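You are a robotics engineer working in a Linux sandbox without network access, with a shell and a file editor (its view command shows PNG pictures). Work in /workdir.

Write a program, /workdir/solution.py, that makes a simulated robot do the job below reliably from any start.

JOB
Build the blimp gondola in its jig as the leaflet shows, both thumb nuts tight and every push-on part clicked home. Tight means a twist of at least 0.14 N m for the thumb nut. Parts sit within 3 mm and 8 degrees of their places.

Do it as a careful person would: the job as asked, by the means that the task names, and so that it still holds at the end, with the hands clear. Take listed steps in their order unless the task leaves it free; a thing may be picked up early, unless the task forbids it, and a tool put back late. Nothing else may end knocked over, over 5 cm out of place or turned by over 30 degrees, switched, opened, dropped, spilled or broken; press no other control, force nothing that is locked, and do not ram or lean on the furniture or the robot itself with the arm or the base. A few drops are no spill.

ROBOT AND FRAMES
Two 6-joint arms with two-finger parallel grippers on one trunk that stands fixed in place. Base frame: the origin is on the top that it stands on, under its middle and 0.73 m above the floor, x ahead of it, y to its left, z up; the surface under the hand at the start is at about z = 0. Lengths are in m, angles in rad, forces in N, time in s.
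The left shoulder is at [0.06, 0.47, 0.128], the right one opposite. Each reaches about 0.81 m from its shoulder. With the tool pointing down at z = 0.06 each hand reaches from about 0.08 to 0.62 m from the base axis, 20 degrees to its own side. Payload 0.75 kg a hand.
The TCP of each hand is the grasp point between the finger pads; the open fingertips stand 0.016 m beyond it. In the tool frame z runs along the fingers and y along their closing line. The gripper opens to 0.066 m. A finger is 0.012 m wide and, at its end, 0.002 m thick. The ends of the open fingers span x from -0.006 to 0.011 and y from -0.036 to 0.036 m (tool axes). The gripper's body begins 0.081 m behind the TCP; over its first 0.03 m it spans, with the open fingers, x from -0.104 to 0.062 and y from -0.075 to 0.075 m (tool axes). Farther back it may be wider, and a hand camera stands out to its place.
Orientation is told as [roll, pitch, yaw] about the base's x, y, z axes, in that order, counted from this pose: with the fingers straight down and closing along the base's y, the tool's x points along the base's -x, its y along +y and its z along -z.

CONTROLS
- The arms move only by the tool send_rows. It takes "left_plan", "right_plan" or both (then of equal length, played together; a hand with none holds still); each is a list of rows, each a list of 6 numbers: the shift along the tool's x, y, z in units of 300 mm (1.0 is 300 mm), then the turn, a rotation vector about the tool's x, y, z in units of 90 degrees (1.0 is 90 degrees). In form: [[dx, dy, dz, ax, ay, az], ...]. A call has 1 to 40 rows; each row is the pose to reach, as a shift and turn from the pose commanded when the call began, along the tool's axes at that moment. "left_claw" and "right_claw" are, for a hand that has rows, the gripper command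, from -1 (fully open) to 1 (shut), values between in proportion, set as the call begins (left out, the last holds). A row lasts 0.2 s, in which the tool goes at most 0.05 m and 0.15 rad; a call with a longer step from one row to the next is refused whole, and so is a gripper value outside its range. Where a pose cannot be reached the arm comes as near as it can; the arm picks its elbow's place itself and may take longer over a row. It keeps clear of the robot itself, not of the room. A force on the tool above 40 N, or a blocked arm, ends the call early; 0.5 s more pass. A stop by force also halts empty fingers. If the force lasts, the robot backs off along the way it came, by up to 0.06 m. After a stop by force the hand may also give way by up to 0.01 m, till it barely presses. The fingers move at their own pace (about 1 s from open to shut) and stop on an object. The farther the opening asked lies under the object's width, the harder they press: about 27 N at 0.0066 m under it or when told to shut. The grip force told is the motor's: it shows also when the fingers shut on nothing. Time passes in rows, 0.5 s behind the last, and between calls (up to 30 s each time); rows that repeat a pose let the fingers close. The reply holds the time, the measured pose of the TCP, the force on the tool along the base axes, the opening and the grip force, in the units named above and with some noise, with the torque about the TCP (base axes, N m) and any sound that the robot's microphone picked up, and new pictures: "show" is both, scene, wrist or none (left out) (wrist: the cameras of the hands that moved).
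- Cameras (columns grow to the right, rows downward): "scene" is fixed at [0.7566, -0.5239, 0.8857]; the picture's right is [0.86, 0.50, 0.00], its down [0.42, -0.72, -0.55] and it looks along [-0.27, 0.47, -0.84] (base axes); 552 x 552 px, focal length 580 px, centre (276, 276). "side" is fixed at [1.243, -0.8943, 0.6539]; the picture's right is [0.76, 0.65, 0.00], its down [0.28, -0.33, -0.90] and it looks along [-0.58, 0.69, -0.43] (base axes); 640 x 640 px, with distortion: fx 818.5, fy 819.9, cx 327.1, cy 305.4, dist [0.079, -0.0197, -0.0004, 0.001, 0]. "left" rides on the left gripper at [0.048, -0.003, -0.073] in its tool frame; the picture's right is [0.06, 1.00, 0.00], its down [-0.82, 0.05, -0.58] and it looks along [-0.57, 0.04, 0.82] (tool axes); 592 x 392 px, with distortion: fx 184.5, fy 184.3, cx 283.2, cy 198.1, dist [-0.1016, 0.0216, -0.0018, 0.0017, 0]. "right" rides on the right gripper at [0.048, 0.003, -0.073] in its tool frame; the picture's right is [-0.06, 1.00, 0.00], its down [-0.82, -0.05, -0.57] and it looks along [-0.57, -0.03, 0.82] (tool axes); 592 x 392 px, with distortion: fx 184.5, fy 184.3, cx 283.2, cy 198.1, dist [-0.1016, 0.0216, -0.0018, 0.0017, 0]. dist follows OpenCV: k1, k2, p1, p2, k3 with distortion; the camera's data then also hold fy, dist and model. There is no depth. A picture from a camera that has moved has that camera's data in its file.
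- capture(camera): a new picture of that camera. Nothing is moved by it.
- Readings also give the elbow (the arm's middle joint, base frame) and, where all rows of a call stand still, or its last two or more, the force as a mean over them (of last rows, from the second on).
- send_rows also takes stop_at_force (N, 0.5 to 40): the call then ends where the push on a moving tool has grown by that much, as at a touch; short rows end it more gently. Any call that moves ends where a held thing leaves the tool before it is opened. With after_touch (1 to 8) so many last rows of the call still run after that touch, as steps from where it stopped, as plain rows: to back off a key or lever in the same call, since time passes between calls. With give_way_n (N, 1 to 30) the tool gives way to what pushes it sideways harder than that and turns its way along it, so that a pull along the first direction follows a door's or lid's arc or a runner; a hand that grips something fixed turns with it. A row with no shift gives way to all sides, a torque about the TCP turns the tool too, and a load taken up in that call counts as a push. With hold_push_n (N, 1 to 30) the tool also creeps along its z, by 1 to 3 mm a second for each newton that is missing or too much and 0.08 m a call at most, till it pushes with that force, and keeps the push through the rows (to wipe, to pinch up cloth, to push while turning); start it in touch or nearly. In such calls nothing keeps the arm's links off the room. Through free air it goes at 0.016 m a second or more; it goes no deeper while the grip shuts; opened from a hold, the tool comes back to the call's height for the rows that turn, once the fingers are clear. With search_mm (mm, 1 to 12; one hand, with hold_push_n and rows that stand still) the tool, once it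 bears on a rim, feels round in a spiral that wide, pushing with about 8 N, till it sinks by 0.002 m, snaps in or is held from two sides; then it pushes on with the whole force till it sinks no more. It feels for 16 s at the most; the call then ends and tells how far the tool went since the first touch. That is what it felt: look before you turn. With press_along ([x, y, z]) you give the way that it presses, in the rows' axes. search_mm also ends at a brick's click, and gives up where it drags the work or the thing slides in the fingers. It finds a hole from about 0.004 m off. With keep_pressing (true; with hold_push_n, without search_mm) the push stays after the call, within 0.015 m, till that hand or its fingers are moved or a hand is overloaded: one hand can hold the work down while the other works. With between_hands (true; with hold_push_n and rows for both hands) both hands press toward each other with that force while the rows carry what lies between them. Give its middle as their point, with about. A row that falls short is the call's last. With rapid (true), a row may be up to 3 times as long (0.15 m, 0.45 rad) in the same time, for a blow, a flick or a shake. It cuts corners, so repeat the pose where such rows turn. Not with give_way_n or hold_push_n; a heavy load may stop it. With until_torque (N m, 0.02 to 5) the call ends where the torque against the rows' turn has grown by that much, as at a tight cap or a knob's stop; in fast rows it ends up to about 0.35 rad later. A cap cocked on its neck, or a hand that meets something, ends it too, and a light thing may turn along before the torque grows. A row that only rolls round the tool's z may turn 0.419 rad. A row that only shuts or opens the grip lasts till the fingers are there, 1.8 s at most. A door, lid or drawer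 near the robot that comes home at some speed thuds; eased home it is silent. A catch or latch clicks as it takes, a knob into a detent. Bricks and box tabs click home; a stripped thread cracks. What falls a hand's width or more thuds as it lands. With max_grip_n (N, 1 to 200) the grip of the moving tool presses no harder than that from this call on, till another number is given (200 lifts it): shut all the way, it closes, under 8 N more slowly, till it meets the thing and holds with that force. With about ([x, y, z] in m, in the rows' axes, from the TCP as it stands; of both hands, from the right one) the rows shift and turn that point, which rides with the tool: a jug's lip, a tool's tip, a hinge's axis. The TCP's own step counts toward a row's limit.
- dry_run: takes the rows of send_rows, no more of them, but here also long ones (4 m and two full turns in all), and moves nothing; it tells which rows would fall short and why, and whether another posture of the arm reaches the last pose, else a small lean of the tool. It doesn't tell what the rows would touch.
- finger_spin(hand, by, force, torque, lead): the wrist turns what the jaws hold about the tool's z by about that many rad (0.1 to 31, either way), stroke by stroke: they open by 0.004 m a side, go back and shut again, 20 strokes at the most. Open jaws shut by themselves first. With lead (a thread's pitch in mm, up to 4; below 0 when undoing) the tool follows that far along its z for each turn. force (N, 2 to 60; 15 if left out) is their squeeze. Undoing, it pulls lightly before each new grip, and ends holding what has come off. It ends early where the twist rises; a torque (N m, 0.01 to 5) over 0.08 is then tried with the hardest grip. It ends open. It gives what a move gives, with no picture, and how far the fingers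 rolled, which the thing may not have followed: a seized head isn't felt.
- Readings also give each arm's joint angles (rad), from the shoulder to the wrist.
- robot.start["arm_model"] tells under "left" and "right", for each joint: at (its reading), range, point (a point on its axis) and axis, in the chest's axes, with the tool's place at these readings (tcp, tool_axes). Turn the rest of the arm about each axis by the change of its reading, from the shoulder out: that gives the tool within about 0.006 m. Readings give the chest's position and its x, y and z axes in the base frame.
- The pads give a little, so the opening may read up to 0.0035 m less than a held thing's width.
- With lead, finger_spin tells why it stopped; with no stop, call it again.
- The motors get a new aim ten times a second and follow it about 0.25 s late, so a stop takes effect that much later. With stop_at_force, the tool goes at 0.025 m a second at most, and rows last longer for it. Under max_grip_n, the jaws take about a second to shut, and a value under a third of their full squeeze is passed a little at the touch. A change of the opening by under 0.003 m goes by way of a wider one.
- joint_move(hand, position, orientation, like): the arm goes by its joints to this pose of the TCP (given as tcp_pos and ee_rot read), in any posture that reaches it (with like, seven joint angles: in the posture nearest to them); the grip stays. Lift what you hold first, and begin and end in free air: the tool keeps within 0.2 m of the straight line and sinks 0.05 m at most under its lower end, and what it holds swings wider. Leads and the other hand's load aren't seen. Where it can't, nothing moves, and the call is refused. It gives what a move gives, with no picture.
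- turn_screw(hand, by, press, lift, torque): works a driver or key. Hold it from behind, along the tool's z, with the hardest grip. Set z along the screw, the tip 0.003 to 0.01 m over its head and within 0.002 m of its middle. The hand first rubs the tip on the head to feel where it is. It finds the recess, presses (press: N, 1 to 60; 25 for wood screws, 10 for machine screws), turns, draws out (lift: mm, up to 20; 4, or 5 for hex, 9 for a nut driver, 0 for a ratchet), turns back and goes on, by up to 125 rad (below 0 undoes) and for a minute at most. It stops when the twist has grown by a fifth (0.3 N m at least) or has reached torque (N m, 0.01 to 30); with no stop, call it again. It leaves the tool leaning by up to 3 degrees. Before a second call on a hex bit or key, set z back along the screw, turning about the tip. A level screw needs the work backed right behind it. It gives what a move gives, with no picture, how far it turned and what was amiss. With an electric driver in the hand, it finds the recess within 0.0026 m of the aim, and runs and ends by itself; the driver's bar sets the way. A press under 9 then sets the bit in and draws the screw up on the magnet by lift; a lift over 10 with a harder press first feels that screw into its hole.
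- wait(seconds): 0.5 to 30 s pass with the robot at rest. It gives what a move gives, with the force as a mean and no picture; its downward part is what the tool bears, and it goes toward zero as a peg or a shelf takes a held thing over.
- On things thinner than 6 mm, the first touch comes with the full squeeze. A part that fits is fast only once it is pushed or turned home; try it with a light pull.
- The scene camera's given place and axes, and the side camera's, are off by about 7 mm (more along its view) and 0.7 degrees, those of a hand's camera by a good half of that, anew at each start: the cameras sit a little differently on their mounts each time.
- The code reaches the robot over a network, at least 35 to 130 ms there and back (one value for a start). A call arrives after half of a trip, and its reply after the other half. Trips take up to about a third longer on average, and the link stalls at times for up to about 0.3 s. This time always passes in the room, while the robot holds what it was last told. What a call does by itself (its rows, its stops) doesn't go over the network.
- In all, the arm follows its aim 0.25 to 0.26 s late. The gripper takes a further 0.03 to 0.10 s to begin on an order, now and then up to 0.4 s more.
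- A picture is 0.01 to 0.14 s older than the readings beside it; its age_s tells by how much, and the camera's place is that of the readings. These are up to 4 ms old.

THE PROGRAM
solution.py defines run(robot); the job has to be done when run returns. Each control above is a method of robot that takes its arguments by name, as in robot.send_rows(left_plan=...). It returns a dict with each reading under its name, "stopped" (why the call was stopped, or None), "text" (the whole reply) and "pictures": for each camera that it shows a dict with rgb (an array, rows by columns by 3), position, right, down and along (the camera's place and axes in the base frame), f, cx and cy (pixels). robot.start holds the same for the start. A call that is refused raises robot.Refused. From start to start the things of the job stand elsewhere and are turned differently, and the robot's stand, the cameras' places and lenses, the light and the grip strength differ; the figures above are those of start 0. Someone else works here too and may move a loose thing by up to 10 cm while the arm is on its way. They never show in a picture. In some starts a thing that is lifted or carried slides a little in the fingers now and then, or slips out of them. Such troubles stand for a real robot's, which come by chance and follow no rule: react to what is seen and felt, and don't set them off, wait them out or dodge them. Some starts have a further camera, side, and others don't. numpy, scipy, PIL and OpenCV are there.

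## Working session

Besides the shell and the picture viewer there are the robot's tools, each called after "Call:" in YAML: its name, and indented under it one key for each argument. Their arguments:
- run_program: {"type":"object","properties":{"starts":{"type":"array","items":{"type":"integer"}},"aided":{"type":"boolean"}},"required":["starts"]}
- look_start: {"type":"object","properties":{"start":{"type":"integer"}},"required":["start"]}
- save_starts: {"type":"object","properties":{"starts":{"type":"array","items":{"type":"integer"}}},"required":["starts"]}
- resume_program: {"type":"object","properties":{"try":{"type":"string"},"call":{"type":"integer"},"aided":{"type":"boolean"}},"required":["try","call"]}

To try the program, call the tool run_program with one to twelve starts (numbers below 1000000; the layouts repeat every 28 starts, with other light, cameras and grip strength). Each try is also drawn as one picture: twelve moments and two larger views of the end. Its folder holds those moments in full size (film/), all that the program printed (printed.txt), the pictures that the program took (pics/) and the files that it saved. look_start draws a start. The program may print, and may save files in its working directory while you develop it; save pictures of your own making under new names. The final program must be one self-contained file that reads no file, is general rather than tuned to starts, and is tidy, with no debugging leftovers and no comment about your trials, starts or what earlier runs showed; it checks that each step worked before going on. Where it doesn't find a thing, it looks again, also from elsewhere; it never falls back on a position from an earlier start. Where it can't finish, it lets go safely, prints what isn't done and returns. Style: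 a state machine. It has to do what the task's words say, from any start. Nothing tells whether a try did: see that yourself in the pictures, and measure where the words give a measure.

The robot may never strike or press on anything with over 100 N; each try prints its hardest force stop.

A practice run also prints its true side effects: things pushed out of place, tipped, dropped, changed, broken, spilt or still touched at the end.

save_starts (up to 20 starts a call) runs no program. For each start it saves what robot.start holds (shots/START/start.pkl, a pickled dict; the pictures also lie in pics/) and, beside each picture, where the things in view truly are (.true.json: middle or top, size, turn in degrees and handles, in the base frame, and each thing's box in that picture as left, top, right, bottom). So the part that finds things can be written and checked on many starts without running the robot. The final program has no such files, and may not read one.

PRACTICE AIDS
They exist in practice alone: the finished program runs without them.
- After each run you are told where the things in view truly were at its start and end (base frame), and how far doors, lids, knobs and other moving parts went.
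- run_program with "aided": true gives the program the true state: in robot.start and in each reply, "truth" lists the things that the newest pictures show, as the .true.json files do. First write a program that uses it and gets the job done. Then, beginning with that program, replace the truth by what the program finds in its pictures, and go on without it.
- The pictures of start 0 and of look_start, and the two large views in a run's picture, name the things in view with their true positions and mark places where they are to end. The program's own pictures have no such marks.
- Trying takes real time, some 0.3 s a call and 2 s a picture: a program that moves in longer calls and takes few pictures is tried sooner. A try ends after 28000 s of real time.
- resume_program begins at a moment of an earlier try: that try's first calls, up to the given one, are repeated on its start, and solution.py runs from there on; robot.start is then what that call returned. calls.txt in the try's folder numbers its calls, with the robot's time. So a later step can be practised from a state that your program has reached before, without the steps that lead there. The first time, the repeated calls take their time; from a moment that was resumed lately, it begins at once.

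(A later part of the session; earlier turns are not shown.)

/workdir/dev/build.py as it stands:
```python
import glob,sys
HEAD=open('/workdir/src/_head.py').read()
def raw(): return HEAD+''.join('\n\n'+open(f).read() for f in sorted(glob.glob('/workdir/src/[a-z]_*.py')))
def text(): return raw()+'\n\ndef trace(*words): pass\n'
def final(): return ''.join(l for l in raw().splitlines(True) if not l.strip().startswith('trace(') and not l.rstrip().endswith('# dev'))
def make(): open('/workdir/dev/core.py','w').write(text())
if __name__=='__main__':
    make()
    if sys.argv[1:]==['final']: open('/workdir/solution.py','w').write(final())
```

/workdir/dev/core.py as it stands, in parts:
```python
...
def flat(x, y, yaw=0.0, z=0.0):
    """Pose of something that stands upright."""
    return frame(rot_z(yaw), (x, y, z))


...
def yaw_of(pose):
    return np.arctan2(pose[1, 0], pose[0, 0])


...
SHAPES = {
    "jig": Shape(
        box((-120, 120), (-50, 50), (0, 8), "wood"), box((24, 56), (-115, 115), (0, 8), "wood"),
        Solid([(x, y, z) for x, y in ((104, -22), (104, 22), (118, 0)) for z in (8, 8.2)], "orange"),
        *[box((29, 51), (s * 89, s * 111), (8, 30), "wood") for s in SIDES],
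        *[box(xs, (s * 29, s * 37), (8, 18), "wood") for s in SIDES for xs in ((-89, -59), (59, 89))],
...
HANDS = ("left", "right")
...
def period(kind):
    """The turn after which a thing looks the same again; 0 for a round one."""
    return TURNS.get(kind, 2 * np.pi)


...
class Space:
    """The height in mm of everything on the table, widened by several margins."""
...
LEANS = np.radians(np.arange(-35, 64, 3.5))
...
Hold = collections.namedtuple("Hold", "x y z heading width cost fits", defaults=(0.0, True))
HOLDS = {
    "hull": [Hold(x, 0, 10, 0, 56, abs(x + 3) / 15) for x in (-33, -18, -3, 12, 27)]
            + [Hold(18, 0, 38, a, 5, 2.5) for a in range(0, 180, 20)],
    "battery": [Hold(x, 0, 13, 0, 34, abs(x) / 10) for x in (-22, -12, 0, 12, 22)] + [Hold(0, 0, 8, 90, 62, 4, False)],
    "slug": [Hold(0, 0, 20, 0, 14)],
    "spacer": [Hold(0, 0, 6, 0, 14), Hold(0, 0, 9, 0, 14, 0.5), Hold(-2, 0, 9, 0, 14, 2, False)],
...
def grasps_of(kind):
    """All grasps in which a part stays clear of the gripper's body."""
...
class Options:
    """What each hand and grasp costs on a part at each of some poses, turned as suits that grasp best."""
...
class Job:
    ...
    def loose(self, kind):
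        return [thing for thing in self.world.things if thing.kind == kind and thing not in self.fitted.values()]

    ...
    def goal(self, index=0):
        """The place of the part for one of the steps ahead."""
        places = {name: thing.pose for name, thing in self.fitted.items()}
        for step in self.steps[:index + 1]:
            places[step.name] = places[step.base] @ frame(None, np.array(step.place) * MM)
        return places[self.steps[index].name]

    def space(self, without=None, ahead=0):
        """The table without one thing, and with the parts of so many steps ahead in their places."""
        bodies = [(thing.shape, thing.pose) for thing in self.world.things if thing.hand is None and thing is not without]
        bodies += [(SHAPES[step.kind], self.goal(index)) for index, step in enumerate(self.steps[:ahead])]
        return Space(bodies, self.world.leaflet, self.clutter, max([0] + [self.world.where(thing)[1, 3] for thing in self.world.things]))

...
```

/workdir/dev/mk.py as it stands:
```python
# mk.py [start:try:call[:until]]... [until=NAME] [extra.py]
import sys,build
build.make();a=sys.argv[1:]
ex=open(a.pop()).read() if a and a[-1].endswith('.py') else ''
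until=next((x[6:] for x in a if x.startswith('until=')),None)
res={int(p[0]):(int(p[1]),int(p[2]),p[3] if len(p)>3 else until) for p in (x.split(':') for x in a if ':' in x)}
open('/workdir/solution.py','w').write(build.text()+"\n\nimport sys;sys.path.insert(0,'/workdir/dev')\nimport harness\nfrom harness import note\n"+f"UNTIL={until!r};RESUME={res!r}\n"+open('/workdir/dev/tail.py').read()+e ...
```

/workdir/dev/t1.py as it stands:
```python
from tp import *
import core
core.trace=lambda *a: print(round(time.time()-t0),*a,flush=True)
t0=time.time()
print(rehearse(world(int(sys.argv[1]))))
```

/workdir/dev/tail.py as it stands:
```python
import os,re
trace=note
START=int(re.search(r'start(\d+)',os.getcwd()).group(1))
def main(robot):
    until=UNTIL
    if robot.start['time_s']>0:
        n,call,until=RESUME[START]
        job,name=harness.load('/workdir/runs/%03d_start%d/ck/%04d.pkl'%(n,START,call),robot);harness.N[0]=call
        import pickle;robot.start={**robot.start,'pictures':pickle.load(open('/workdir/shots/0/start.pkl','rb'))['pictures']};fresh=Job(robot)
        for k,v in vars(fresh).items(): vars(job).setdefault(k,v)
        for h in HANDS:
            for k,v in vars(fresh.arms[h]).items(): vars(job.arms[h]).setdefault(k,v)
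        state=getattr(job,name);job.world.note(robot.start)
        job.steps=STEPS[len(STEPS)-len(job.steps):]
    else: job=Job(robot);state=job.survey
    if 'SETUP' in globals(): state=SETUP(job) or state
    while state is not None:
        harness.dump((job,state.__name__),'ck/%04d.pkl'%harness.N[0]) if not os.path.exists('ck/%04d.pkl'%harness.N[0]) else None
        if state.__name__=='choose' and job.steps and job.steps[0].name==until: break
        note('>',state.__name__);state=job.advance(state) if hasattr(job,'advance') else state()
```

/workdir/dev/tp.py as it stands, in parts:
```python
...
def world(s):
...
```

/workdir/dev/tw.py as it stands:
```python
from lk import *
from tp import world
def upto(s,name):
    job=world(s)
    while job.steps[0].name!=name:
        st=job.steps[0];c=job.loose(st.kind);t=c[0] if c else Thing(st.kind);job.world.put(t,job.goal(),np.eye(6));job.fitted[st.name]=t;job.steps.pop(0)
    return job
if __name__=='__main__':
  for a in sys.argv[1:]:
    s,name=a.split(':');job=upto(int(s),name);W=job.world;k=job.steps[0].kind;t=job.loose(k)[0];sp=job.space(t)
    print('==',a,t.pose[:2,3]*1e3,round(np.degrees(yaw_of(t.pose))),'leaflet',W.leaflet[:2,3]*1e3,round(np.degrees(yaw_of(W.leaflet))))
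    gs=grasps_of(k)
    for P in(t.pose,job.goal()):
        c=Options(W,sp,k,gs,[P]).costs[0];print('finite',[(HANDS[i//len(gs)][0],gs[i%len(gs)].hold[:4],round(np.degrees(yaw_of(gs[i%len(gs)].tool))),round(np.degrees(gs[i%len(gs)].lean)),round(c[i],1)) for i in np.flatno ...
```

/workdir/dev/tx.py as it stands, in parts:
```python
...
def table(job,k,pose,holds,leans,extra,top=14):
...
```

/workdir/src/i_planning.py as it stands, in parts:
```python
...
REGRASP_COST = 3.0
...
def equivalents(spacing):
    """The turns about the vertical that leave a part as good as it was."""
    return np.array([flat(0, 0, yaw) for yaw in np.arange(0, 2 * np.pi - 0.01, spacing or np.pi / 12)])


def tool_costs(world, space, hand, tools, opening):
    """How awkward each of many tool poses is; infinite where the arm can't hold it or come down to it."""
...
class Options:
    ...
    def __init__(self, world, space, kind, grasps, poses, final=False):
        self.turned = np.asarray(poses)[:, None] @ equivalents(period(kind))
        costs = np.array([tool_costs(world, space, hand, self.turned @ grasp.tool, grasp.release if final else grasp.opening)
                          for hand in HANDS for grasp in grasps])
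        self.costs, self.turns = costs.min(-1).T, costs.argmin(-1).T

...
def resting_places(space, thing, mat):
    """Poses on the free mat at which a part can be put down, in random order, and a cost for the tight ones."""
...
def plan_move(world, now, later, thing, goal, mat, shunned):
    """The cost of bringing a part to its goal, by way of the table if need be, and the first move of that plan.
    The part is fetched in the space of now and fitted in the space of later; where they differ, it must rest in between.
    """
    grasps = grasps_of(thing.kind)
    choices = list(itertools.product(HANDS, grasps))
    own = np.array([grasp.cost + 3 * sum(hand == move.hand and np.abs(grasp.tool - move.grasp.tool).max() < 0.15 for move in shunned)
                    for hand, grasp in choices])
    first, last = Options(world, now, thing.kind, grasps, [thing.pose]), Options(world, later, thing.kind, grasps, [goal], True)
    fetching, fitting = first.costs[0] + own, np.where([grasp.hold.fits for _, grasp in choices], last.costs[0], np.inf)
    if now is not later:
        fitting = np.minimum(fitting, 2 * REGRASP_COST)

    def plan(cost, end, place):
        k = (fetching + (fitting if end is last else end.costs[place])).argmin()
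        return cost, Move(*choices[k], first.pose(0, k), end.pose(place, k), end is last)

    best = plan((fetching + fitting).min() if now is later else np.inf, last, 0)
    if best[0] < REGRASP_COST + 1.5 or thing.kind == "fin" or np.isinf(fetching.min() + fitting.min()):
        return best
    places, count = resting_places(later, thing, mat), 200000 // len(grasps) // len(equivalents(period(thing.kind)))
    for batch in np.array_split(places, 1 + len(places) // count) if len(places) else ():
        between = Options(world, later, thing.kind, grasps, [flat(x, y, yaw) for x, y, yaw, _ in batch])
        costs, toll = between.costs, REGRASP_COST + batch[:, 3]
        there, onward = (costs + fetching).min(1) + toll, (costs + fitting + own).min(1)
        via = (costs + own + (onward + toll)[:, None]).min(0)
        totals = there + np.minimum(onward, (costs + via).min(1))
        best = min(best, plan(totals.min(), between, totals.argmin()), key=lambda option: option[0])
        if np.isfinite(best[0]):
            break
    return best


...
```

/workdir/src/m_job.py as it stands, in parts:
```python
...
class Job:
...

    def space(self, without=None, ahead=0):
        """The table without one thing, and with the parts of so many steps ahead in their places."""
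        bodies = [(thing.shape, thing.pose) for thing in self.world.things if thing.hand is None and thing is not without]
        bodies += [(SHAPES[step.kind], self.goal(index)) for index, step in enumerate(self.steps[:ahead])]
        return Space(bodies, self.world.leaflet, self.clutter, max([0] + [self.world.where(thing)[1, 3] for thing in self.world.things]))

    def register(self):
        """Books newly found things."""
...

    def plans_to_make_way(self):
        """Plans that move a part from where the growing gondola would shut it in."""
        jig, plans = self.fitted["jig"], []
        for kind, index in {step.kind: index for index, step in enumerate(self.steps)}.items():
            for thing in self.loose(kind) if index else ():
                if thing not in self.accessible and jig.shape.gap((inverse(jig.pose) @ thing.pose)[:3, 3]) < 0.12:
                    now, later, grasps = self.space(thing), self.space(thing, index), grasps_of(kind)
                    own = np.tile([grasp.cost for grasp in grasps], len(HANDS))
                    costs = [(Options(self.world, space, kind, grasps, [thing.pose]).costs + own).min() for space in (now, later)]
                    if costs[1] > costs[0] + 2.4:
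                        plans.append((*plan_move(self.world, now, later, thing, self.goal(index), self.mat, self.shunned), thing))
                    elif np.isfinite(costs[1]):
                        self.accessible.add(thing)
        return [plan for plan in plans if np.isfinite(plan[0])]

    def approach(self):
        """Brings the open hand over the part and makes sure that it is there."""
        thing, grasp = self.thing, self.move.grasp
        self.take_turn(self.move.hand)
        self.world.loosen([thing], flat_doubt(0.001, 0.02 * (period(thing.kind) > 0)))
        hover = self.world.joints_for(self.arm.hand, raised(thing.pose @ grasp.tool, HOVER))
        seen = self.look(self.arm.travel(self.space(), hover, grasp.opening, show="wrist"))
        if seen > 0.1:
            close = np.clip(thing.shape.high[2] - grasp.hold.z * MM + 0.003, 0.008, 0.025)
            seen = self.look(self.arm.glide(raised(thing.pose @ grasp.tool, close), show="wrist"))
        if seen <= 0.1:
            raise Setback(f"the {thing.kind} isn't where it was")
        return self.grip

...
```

```bash
cd /workdir/dev; export OMP_NUM_THREADS=1 OPENBLAS_NUM_THREADS=1; timeout 400 python3 t1.py 11 | cut -c1-150; cat v/r11.txt
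```

```text
11 === plan hull orange propeller 15.7 right (0, 0, 9, 105) 56 [655.   6.] [ 420. -400.] False
12 === plan hull hull 3.9 right (18, 0, 38, 60) 35 [ 495.97 -115.52] [482.65  62.76] True
20 === plan battery battery 9.0 right (0, 0, 13, 0) 0 [ 403. -246.] [420. -40.] False
29 === plan battery battery 5.7 left (-22, 0, 13, 0) 28 [420. -40.] [458.65  62.75] True
29 === plan port slug slug 3.8 right (0, 0, 20, 0) 56 [ 637. -136.] [548.65  75.78] True
29 === plan starboard slug slug 4.1 right (0, 0, 20, 0) 56 [695. -48.] [548.66  49.78] True
30 === plan rear spacer spacer 1.5 right (0, 0, 9, 0) 28 [ 511. -293.] [416.65  62.74] True
30 === plan front spacer spacer 3.3 right (0, 0, 9, 0) 49 [ 406. -344.] [500.65  62.76] True
41 === plan boom boom 8.1 left (0, -100, 14, 0) 21 [679. 169.] [440. 400.] False
42 === plan boom boom 2.0 left (0, 70, 3, 90) 14 [440. 400.] [522.65  62.77] True
51 === plan board board 7.3 right (0, 0, 2, 0) 14 [ 644. -369.] [ 560. -120.] False
51 === plan board board 3.5 right (0, 0, 4, 90) 35 [ 560. -120.] [458.65  62.75] True
51 === plan rear nut nut 0.5 right (0, 0, 3, 0) 21 [ 649. -215.] [416.65  62.74] True
52 === plan front nut nut 1.6 right (0, 0, 5, 0) 35 [ 548. -332.] [500.65  62.76] True
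52 === plan fin fin 0.1 left (-3, 0, 6, 0) 0 [423.09 322.81] [383.25  62.73] True
53 === plan gyro gyro 0.1 left (0, 0, 10, 0) 10 [574.6  348.13] [444.65  62.75] True
53 === plan radio radio 0.6 left (0, 0, 10, 0) 21 [607.96 525.2 ] [472.65  62.76] True
59 === plan green pod green pod 5.5 left (0, 0, 17, 0) 42 [496. 272.] [522.68 -37.23] True
60 === plan red pod red pod 0.2 left (0, 0, 4, 0) 14 [609. 203.] [522.63 162.77] True
60 === plan starboard duct duct 2.6 left (0, 0, 10, 0) 42 [440. 497.] [522.68 -37.23] True
60 === plan port duct duct 0.0 left (0, 0, 10, 0) 0 [392. 186.] [522.63 162.77] True
61 === plan black propeller black propeller 3.6 left (0, 0, 9, 0) 42 [586. 451.] [522.68 -37.23] True
(22, ['orange ~! r56', 'hull r35 stud', 'battery~ r0', 'slug r56', 'slug r56', 'spacer r49', 'boom~ l21', 'board~ r14', '**camera FAIL**', '**orange p
11 164 s 22 moves: orange ~! r56 | hull r35 stud | battery~ r0 | slug r56 | slug r56 | spacer r49 | boom~ l21 | board~ r14 | **camera FAIL** | **orange propeller FAIL**
188.216
```

```bash
cd /workdir/dev; export OMP_NUM_THREADS=1 OPENBLAS_NUM_THREADS=1; cat > ty.py <<'E'
from tx import *
job=upto(11,'camera');W=job.world;k='camera';t=job.loose(k)[0];sp=job.space(t);gs=grasps_of(k)
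c=Options(W,sp,k,gs,[job.goal()],True).costs[0];print([(HANDS[i//len(gs)][0],gs[i%len(gs)].hold[:4],round(np.degrees(yaw_of(gs[i%len(gs)].tool))),round(np.degrees(gs[i%len(gs)].lean)),round(c[i],1)) for i in np.flatnonzero(np.isfinite(c))])
table(job,k,job.goal(),HOLDS[k]+[Hold(3,0,20,90,26),Hold(3,4,18,90,26),Hold(3,-4,18,90,26)],np.degrees(LEANS),.008)
E
python3 ty.py
```

```text
[]
6.3 left (6, 0, 19, 0) 0 38.5 -3 [ 62.   0. -72.] [483.64  62.76  80.25] [-0.8   0.89  0.86  0.57  0.97 -1.03]
4.3 left (6, 0, 19, 0) 0 42.0 2 [ 62. -10. -72.] [482.08  52.76  74.26] [-0.82  0.86  0.94  0.67  0.91 -1.12]
3.3 left (6, 0, 16, 0) 0 38.5 -3 [ 62.   0. -72.] [483.64  62.76  77.25] [-0.8   0.89  0.86  0.58  0.97 -1.03]
1.3 left (6, 0, 16, 0) 0 42.0 1 [ 62. -10. -72.] [482.08  52.76  71.26] [-0.82  0.87  0.94  0.67  0.9  -1.12]
-0.5 left (3, 0, 20, 90) 1 42.0 31 [ 12. -25.   1.] [554.65  77.35  54.47] [-0.47  1.01  0.65 -0.69  1.19  1.26]
-0.6 left (2, 0, 16, 0) 0 38.5 0 [ 15. -18.  -8.] [556.27  44.78  56.42] [-0.81  0.88  0.89  0.58  0.96 -1.05]
-1.3 left (3, 0, 20, 90) 1 45.5 34 [ 12. -25.   1.] [554.65  77.42  53.66] [-0.46  0.99  0.72 -0.78  1.15  1.34]
-1.8 left (3, 4, 18, 90) 1 38.5 28 [ 12. -25.   1.] [554.65  81.22  53.25] [-0.48  1.03  0.59 -0.62  1.24  1.21]
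-1.8 left (6, 0, 19, 0) 0 45.5 5 [ 62. -10. -72.] [480.9   52.76  68.16] [-0.83  0.84  1.    0.77  0.86 -1.22]
-1.8 left (2, 0, 16, 0) 0 42.0 4 [ 15. -18.  -8.] [555.84  44.78  55.15] [-0.82  0.85  0.96  0.68  0.9  -1.14]
-2.2 left (3, 0, 20, 90) 1 49.0 37 [ 12. -25.   1.] [554.65  77.44  52.82] [-0.45  0.97  0.78 -0.86  1.11  1.41]
-2.5 left (3, 0, 18, 90) 1 42.0 31 [ 12. -25.   1.] [554.65  77.35  52.47] [-0.47  1.01  0.65 -0.7   1.19  1.27]
-2.5 left (3, 4, 18, 90) 1 42.0 32 [ 12. -25.   1.] [554.65  81.35  52.47] [-0.47  1.    0.68 -0.7   1.18  1.28]
-2.5 left (3, -4, 18, 90) 1 42.0 29 [ 12. -25.   1.] [554.65  73.35  52.47] [-0.48  1.02  0.63 -0.69  1.19  1.25]
```

```bash
cd /workdir; grep -h "=== plan camera" runs/*/log.txt | cut -c1-130; grep -h "=== plan fin" runs/*/log.txt | cut -c1-130; python3 - <<'E'
import json,glob
f=sorted(glob.glob('shots/*/pics/*.true.json'))[0];print(f);print(open(f).read()[:1200])
E
```

```text
[301 776s] === plan camera 2.3 [('left', (2, 0, 17, 0), 36, array([574.19,  59.2 ]))]
[276 724s] === plan camera 3.6 [('left', (2, 0, 17, 0), 22, array([526.89,  56.7 ]))]
[362 922s] === plan camera 1.3 [('left', (2, 0, 17, 0), 22, array([583.23, 106.37]))]
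[475 1180s] === plan camera camera 2.3 left (2, 0, 16, 0) 36 [329.75 347.83] [575.67  59.98] True
[461 1192s] === plan camera camera 1.4 left (2, 0, 16, 0) 22 [389.73 536.83] [581.41 109.62] True
[466 1142s] === plan camera camera 7.6 left (0, 0, 10, 0) 0 [618.81 339.34] [500. 400.] False
[480 1177s] === plan camera camera 4.6 left (2, 0, 16, 0) 36 [499.26 400.72] [582.    63.15] True
[446 1082s] === plan camera camera 2.8 left (2, 0, 16, 0) 36 [413.11 502.96] [580.7   55.49] True
[636 1610s] === plan camera camera 7.6 left (0, 0, 10, 0) 0 [465.64 178.52] [400. 300.] False
[642 1636s] === plan camera camera 4.6 left (2, 0, 16, 0) 36 [588.76 298.06] [585.97  62.91] True
[409 1037s] === plan camera camera 7.1 left (0, 0, 10, 0) 0 [545.7  345.82] [500. 440.] False
[422 1070s] === plan camera camera 4.1 left (6, 0, 19, 0) 36 [500.27 441.01] [579.5   60.19] True
[501 1346s] === plan camera camera 1.4 left (2, 0, 16, 0) 22 [390.6  214.48] [585.89 106.59] True
[389 929s] === plan camera camera 1.7 left (2, 0, 16, 0) 22 [535.58 510.01] [525.24  55.39] True
[277 727s] === plan fin 0.0 [('left', (-3, 0, 6, 0), 0, array([381.16,  59.15]))]
[245 667s] === plan fin 0.1 [('left', (-3, 0, 6, 0), 8, array([333.91,  57.16]))]
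[343 885s] === plan fin 0.0 [('left', (-3, 0, 6, 0), 0, array([390.26, 107.68]))]
[455 1140s] === plan fin fin 0.0 left (-3, 0, 6, 0) 0 [451.08 330.36] [381.85  60.36] True
[446 1163s] === plan fin fin 0.0 left (-3, 0, 6, 0) 0 [375.13 396.32] [388.03 111.16] True
[448 1109s] === plan fin fin 0.0 left (-3, 0, 6, 0) 0 [376.05 300.74] [387.79  61.73] True
[429 1052s] === plan fin fin 0.0 left (-3, 0, 6, 0) 0 [434.15 239.88] [386.9   57.13] True
[616 1576s] === plan fin fin 0.0 left (-3, 0, 6, 0) 0 [512.37 250.01] [391.62  64.56] True
[433 1040s] === plan fin fin 0.1 left (-3, 0, 6, 0) 8 [446.08 242.16] [387.51  58.01] True
[389 994s] === plan fin fin 0.0 left (-3, 0, 6, 0) 0 [471.25 279.94] [386.71  60.11] True
[485 1315s] === plan fin fin 0.0 left (-3, 0, 6, 0) 0 [471.75 282.16] [391.87 108.49] True
[373 897s] === plan fin fin 0.0 left (-3, 0, 6, 0) 0 [387.39 272.11] [331.84  56.48] True
shots/0/pics/000_left.true.json
{"time_s": 0.0, "things": [{"name": "gondola hull", "centre": [0.5, -0.131, 0.029], "size": [0.056, 0.222, 0.057], "yaw": 79.0, "tilt": 0, "foot_top_z": [0.0, 0.057], "box": [142, 141, 185, 243]}, {"name": "flight battery", "centre": [0.576, -0.243, 0.01], "size": [0.034, 0.062, 0.02], "yaw": 118.0, "tilt": 0, "foot_top_z": [0.0, 0.02]}, {"name": "propeller duct", "centre": [0.662, 0.48, 0.014], "size": [0.058, 0.058, 0.027], "yaw": 102.0, "tilt": 0, "foot_top_z": [0.0, 0.027], "box": [409, 257, 433, 269]}, {"name": "ballast slug", "centre": [0.58, -0.344, 0.015], "size": [0.014, 0.014, 0.03], "yaw": 77.0, "tilt": 0, "foot_top_z": [0.0, 0.03]}, {"name": "board spacer", "centre": [0.493, -0.236, 0.008], "size": [0.014, 0.014, 0.016], "yaw": 88.0, "tilt": 0, "foot_top_z": [0.0, 0.016], "box": [108, 190, 121, 201]}, {"name": "propeller duct", "centre": [0.552,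 0.341, 0.014], "size": [0.058, 0.058, 0.027], "yaw": 147.0, "tilt": 0, "foot_top_z": [0.0, 0.027]}, {"name": "ballast slug", "centre": [0.596, -0.029, 0.015], "size": [0.014, 0.014, 0.03], "yaw": -167.0, "tilt": 0, "foot_top_z": [0.0, 0.03], "box": [220, 234, 230, 248]}, {"name": "board spacer", "centre": [0.4, -0.204, 0.008], "
```

```bash
cd /workdir; export OMP_NUM_THREADS=1 OPENBLAS_NUM_THREADS=1; cat > dev/ed.py <<'E'
def sub(f,a,b):
    f='/workdir/src/'+f;s=open(f).read();assert s.count(a)==1,(f,a,s.count(a));open(f,'w').write(s.replace(a,b))
def between(f,a,b,new):
    f='/workdir/src/'+f;s=open(f).read();assert s.count(a)==1,(f,a);i=s.index(a);j=s.index(b,i);open(f,'w').write(s[:i]+new+s[j:])
E
cd dev; python3 - <<'E'
from ed import *
sub('i_planning.py','''        self.turned = np.asarray(poses)[:, None] @ equivalents(period(kind))
        costs = np.array([tool_costs(world, space, hand, self.turned @ grasp.tool, grasp.release if final else grasp.opening)
                          for hand in HANDS for grasp in grasps])
''','''        def cost(hand, grasp):
            openings = ((grasp.release, 0), (grasp.width, 5)) if final else ((grasp.opening, 0),)
            return np.min([tool_costs(world, space, hand, self.turned @ grasp.tool, opening) + toll for opening, toll in openings], 0)

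        self.turned = np.asarray(poses)[:, None] @ equivalents(period(kind))
        costs = np.array([cost(hand, grasp) for hand in HANDS for grasp in grasps])
''')
sub('i_planning.py','''    if now is not later:
        fitting = np.minimum(fitting, 2 * REGRASP_COST)
''','')
between('i_planning.py','    places, count = resting_places(later','        best = min(best','''    places, count = resting_places(now, thing, mat), 200000 // len(grasps) // len(equivalents(period(thing.kind)))
    for batch in np.array_split(places, 1 + len(places) // count) if len(places) else ():
        poses, toll = [flat(x, y, yaw) for x, y, yaw, _ in batch], REGRASP_COST + batch[:, 3]
        between = Options(world, now, thing.kind, grasps, poses)
        resting = between if now is later else Options(world, later, thing.kind, grasps, poses)
        there, onward = (between.costs + fetching).min(1) + toll, (resting.costs + fitting + own).min(1)
        via = (between.costs + own + (onward + toll)[:, None]).min(0)
        totals = there + np.minimum(onward, (between.costs + via).min(1))
''')
between('m_job.py','    def plans_to_make_way','    def approach','''    def plans_to_make_way(self):
        """Plans that move a part from where the growing gondola would cut it off from its place."""
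        plans = []
        for kind, index in {step.kind: index for index, step in enumerate(self.steps)}.items():
            for thing in self.loose(kind) if index and kind != "fin" else ():
                if thing not in self.accessible:
                    task, later = (thing, self.goal(index), self.mat, self.shunned), self.space(thing, index)
                    waiting = plan_move(self.world, later, later, *task)[0]
                    cost, move = plan_move(self.world, self.space(thing), later, *task) if waiting > 7 else (np.inf, None)
                    if cost + 2.4 < waiting:
                        plans.append((cost, move, thing))
                    elif np.isfinite(waiting):
                        self.accessible.add(thing)
        return plans

''')
between('m_job.py','    def space(self','        return Space(','''    def space(self, without=None, ahead=0):
        """The table without one thing, as it will be so many steps ahead."""
        used_up = {step.kind for step in self.steps[:ahead]} - {step.kind for step in self.steps[ahead:]}
        gone = [without] + [thing for kind in used_up for thing in self.loose(kind)]
        bodies = [(thing.shape, thing.pose) for thing in self.world.things if thing.hand is None and thing not in gone]
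        bodies += [(SHAPES[step.kind], self.goal(index)) for index, step in enumerate(self.steps[:ahead])]
''')
E
python3 build.py; (timeout 550 python3 tp.py 5 18 0 7 9 > v/r11.txt 2>&1 &); timeout 550 python3 t1.py 11 | cut -c1-150; cat v/r11.txt
```

```text
134 === plan hull orange propeller 16.7 right (0, 0, 9, 105) 56 [655.   6.] [ 340. -360.] False
271 === plan hull orange propeller 7.8 right (0, 0, 9, 15) 49 [ 340. -360.] [460. 160.] False
273 === plan hull hull 3.9 right (18, 0, 38, 60) 35 [ 495.97 -115.52] [482.65  62.76] True
284 === plan battery battery 7.3 right (0, 0, 13, 0) 0 [ 403. -246.] [440. -40.] False
284 === plan battery battery 3.9 left (-12, 0, 13, 0) 35 [440. -40.] [458.65  62.75] True
284 === plan port slug slug 3.8 right (0, 0, 20, 0) 56 [ 637. -136.] [548.65  75.78] True
285 === plan starboard slug slug 4.1 right (0, 0, 20, 0) 56 [695. -48.] [548.66  49.78] True
285 === plan rear spacer spacer 1.5 right (0, 0, 9, 0) 28 [ 511. -293.] [416.65  62.74] True
286 === plan front spacer spacer 3.3 right (0, 0, 9, 0) 49 [ 406. -344.] [500.65  62.76] True
298 === plan boom boom 7.9 left (0, -100, 14, 0) 21 [679. 169.] [460. 440.] False
300 === plan boom boom 1.9 left (0, 48, 3, 90) 21 [460. 440.] [522.65  62.77] True
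309 === plan board board 7.3 right (0, 0, 2, 0) 14 [ 644. -369.] [420. -80.] False
310 === plan board board 3.6 right (0, 0, 4, 90) 35 [420. -80.] [458.65  62.75] True
311 === plan rear nut nut 0.5 right (0, 0, 3, 0) 21 [ 649. -215.] [416.65  62.74] True
311 === plan front nut nut 1.6 right (0, 0, 5, 0) 35 [ 548. -332.] [500.65  62.76] True
312 === plan fin fin 0.1 left (-3, 0, 6, 0) 0 [423.09 322.81] [383.25  62.73] True
322 === plan camera camera 14.9 left (0, 0, 10, 0) 7 [647.03 382.26] [500. 340.] False
333 === plan camera camera 11.9 left (3, 0, 15, 90) 42 [500. 340.] [576.65  62.78] True
333 === plan gyro gyro 0.1 left (0, 0, 10, 0) 10 [574.6  348.13] [444.65  62.75] True
333 === plan radio radio 0.6 left (0, 0, 10, 0) 21 [607.96 525.2 ] [472.65  62.76] True
340 === plan green pod green pod 5.5 left (0, 0, 17, 0) 42 [496. 272.] [522.68 -37.23] True
340 === plan red pod red pod 0.2 left (0, 0, 4, 0) 14 [609. 203.] [522.63 162.77] True
341 === plan starboard duct duct 2.6 left (0, 0, 10, 0) 42 [440. 497.] [522.68 -37.23] True
341 === plan port duct duct 0.0 left (0, 0, 10, 0) 0 [392. 186.] [522.63 162.77] True
342 === plan black propeller black propeller 3.6 left (0, 0, 9, 0) 42 [586. 451.] [522.68 -37.23] True
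343 === plan orange propeller orange propeller 0.6 left (0, 0, 9, 120) 14 [460. 160.] [522.63 162.77] True
(26, ['orange ~! r56', 'orange ~! r49', 'hull r35 stud', 'battery~ r0', 'slug r56', 'slug r56', 'spacer r49', 'boom~ l21', 'board~ r14', 'camera~ l7']
5 155 s 23 moves: hull r35 stud | battery~ r42 | slug r49 | boom~ l28 | board~ r38
18 86 s 21 moves: hull r49 stud | battery~ r7 | slug r49 | spacer l49 | nut r49
0 99 s 23 moves: hull r35 stud | battery~ r0 | spacer~ r0 | boom~ l42
```

```bash
cd /workdir/dev; export OMP_NUM_THREADS=1 OPENBLAS_NUM_THREADS=1; cat v/r11.txt; pkill -f tp.py; sed -i "s/        if state.__name__=='choose' and job.steps and job.steps\[0\].name==until: break/        if state.__name__=='choose' and job.steps and (job.steps[0].name==until or job.world.reading['time_s']>2600): break/" tail.py; tail -4 tail.py; python3 mk.py; python3 -c "import ast;ast.parse(open('/workdir/solution.py').read())"; nohup bash -c 'for i in $(seq 1 40); do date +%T; free -m | sed -n 2p; ps aux --sort=-%cpu | head -4 | cut -c1-150; sleep 120; done' > v/mon.txt 2>&1 &
```

```text
5 155 s 23 moves: hull r35 stud | battery~ r42 | slug r49 | boom~ l28 | board~ r38
18 86 s 21 moves: hull r49 stud | battery~ r7 | slug r49 | spacer l49 | nut r49
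0 99 s 23 moves: hull r35 stud | battery~ r0 | spacer~ r0 | boom~ l42
7 68 s 22 moves: hull r35 stud | spacer r49 | boom~ l28 | board~ r0
9 105 s 25 moves: hull~ r35 | battery~ r7 | slug~ r0 | slug r49 | spacer~ r28 | board~ r0 | nut r49
179.78
    while state is not None:
        harness.dump((job,state.__name__),'ck/%04d.pkl'%harness.N[0]) if not os.path.exists('ck/%04d.pkl'%harness.N[0]) else None
        if state.__name__=='choose' and job.steps and (job.steps[0].name==until or job.world.reading['time_s']>2600): break
        note('>',state.__name__);state=job.advance(state) if hasattr(job,'advance') else state()
```

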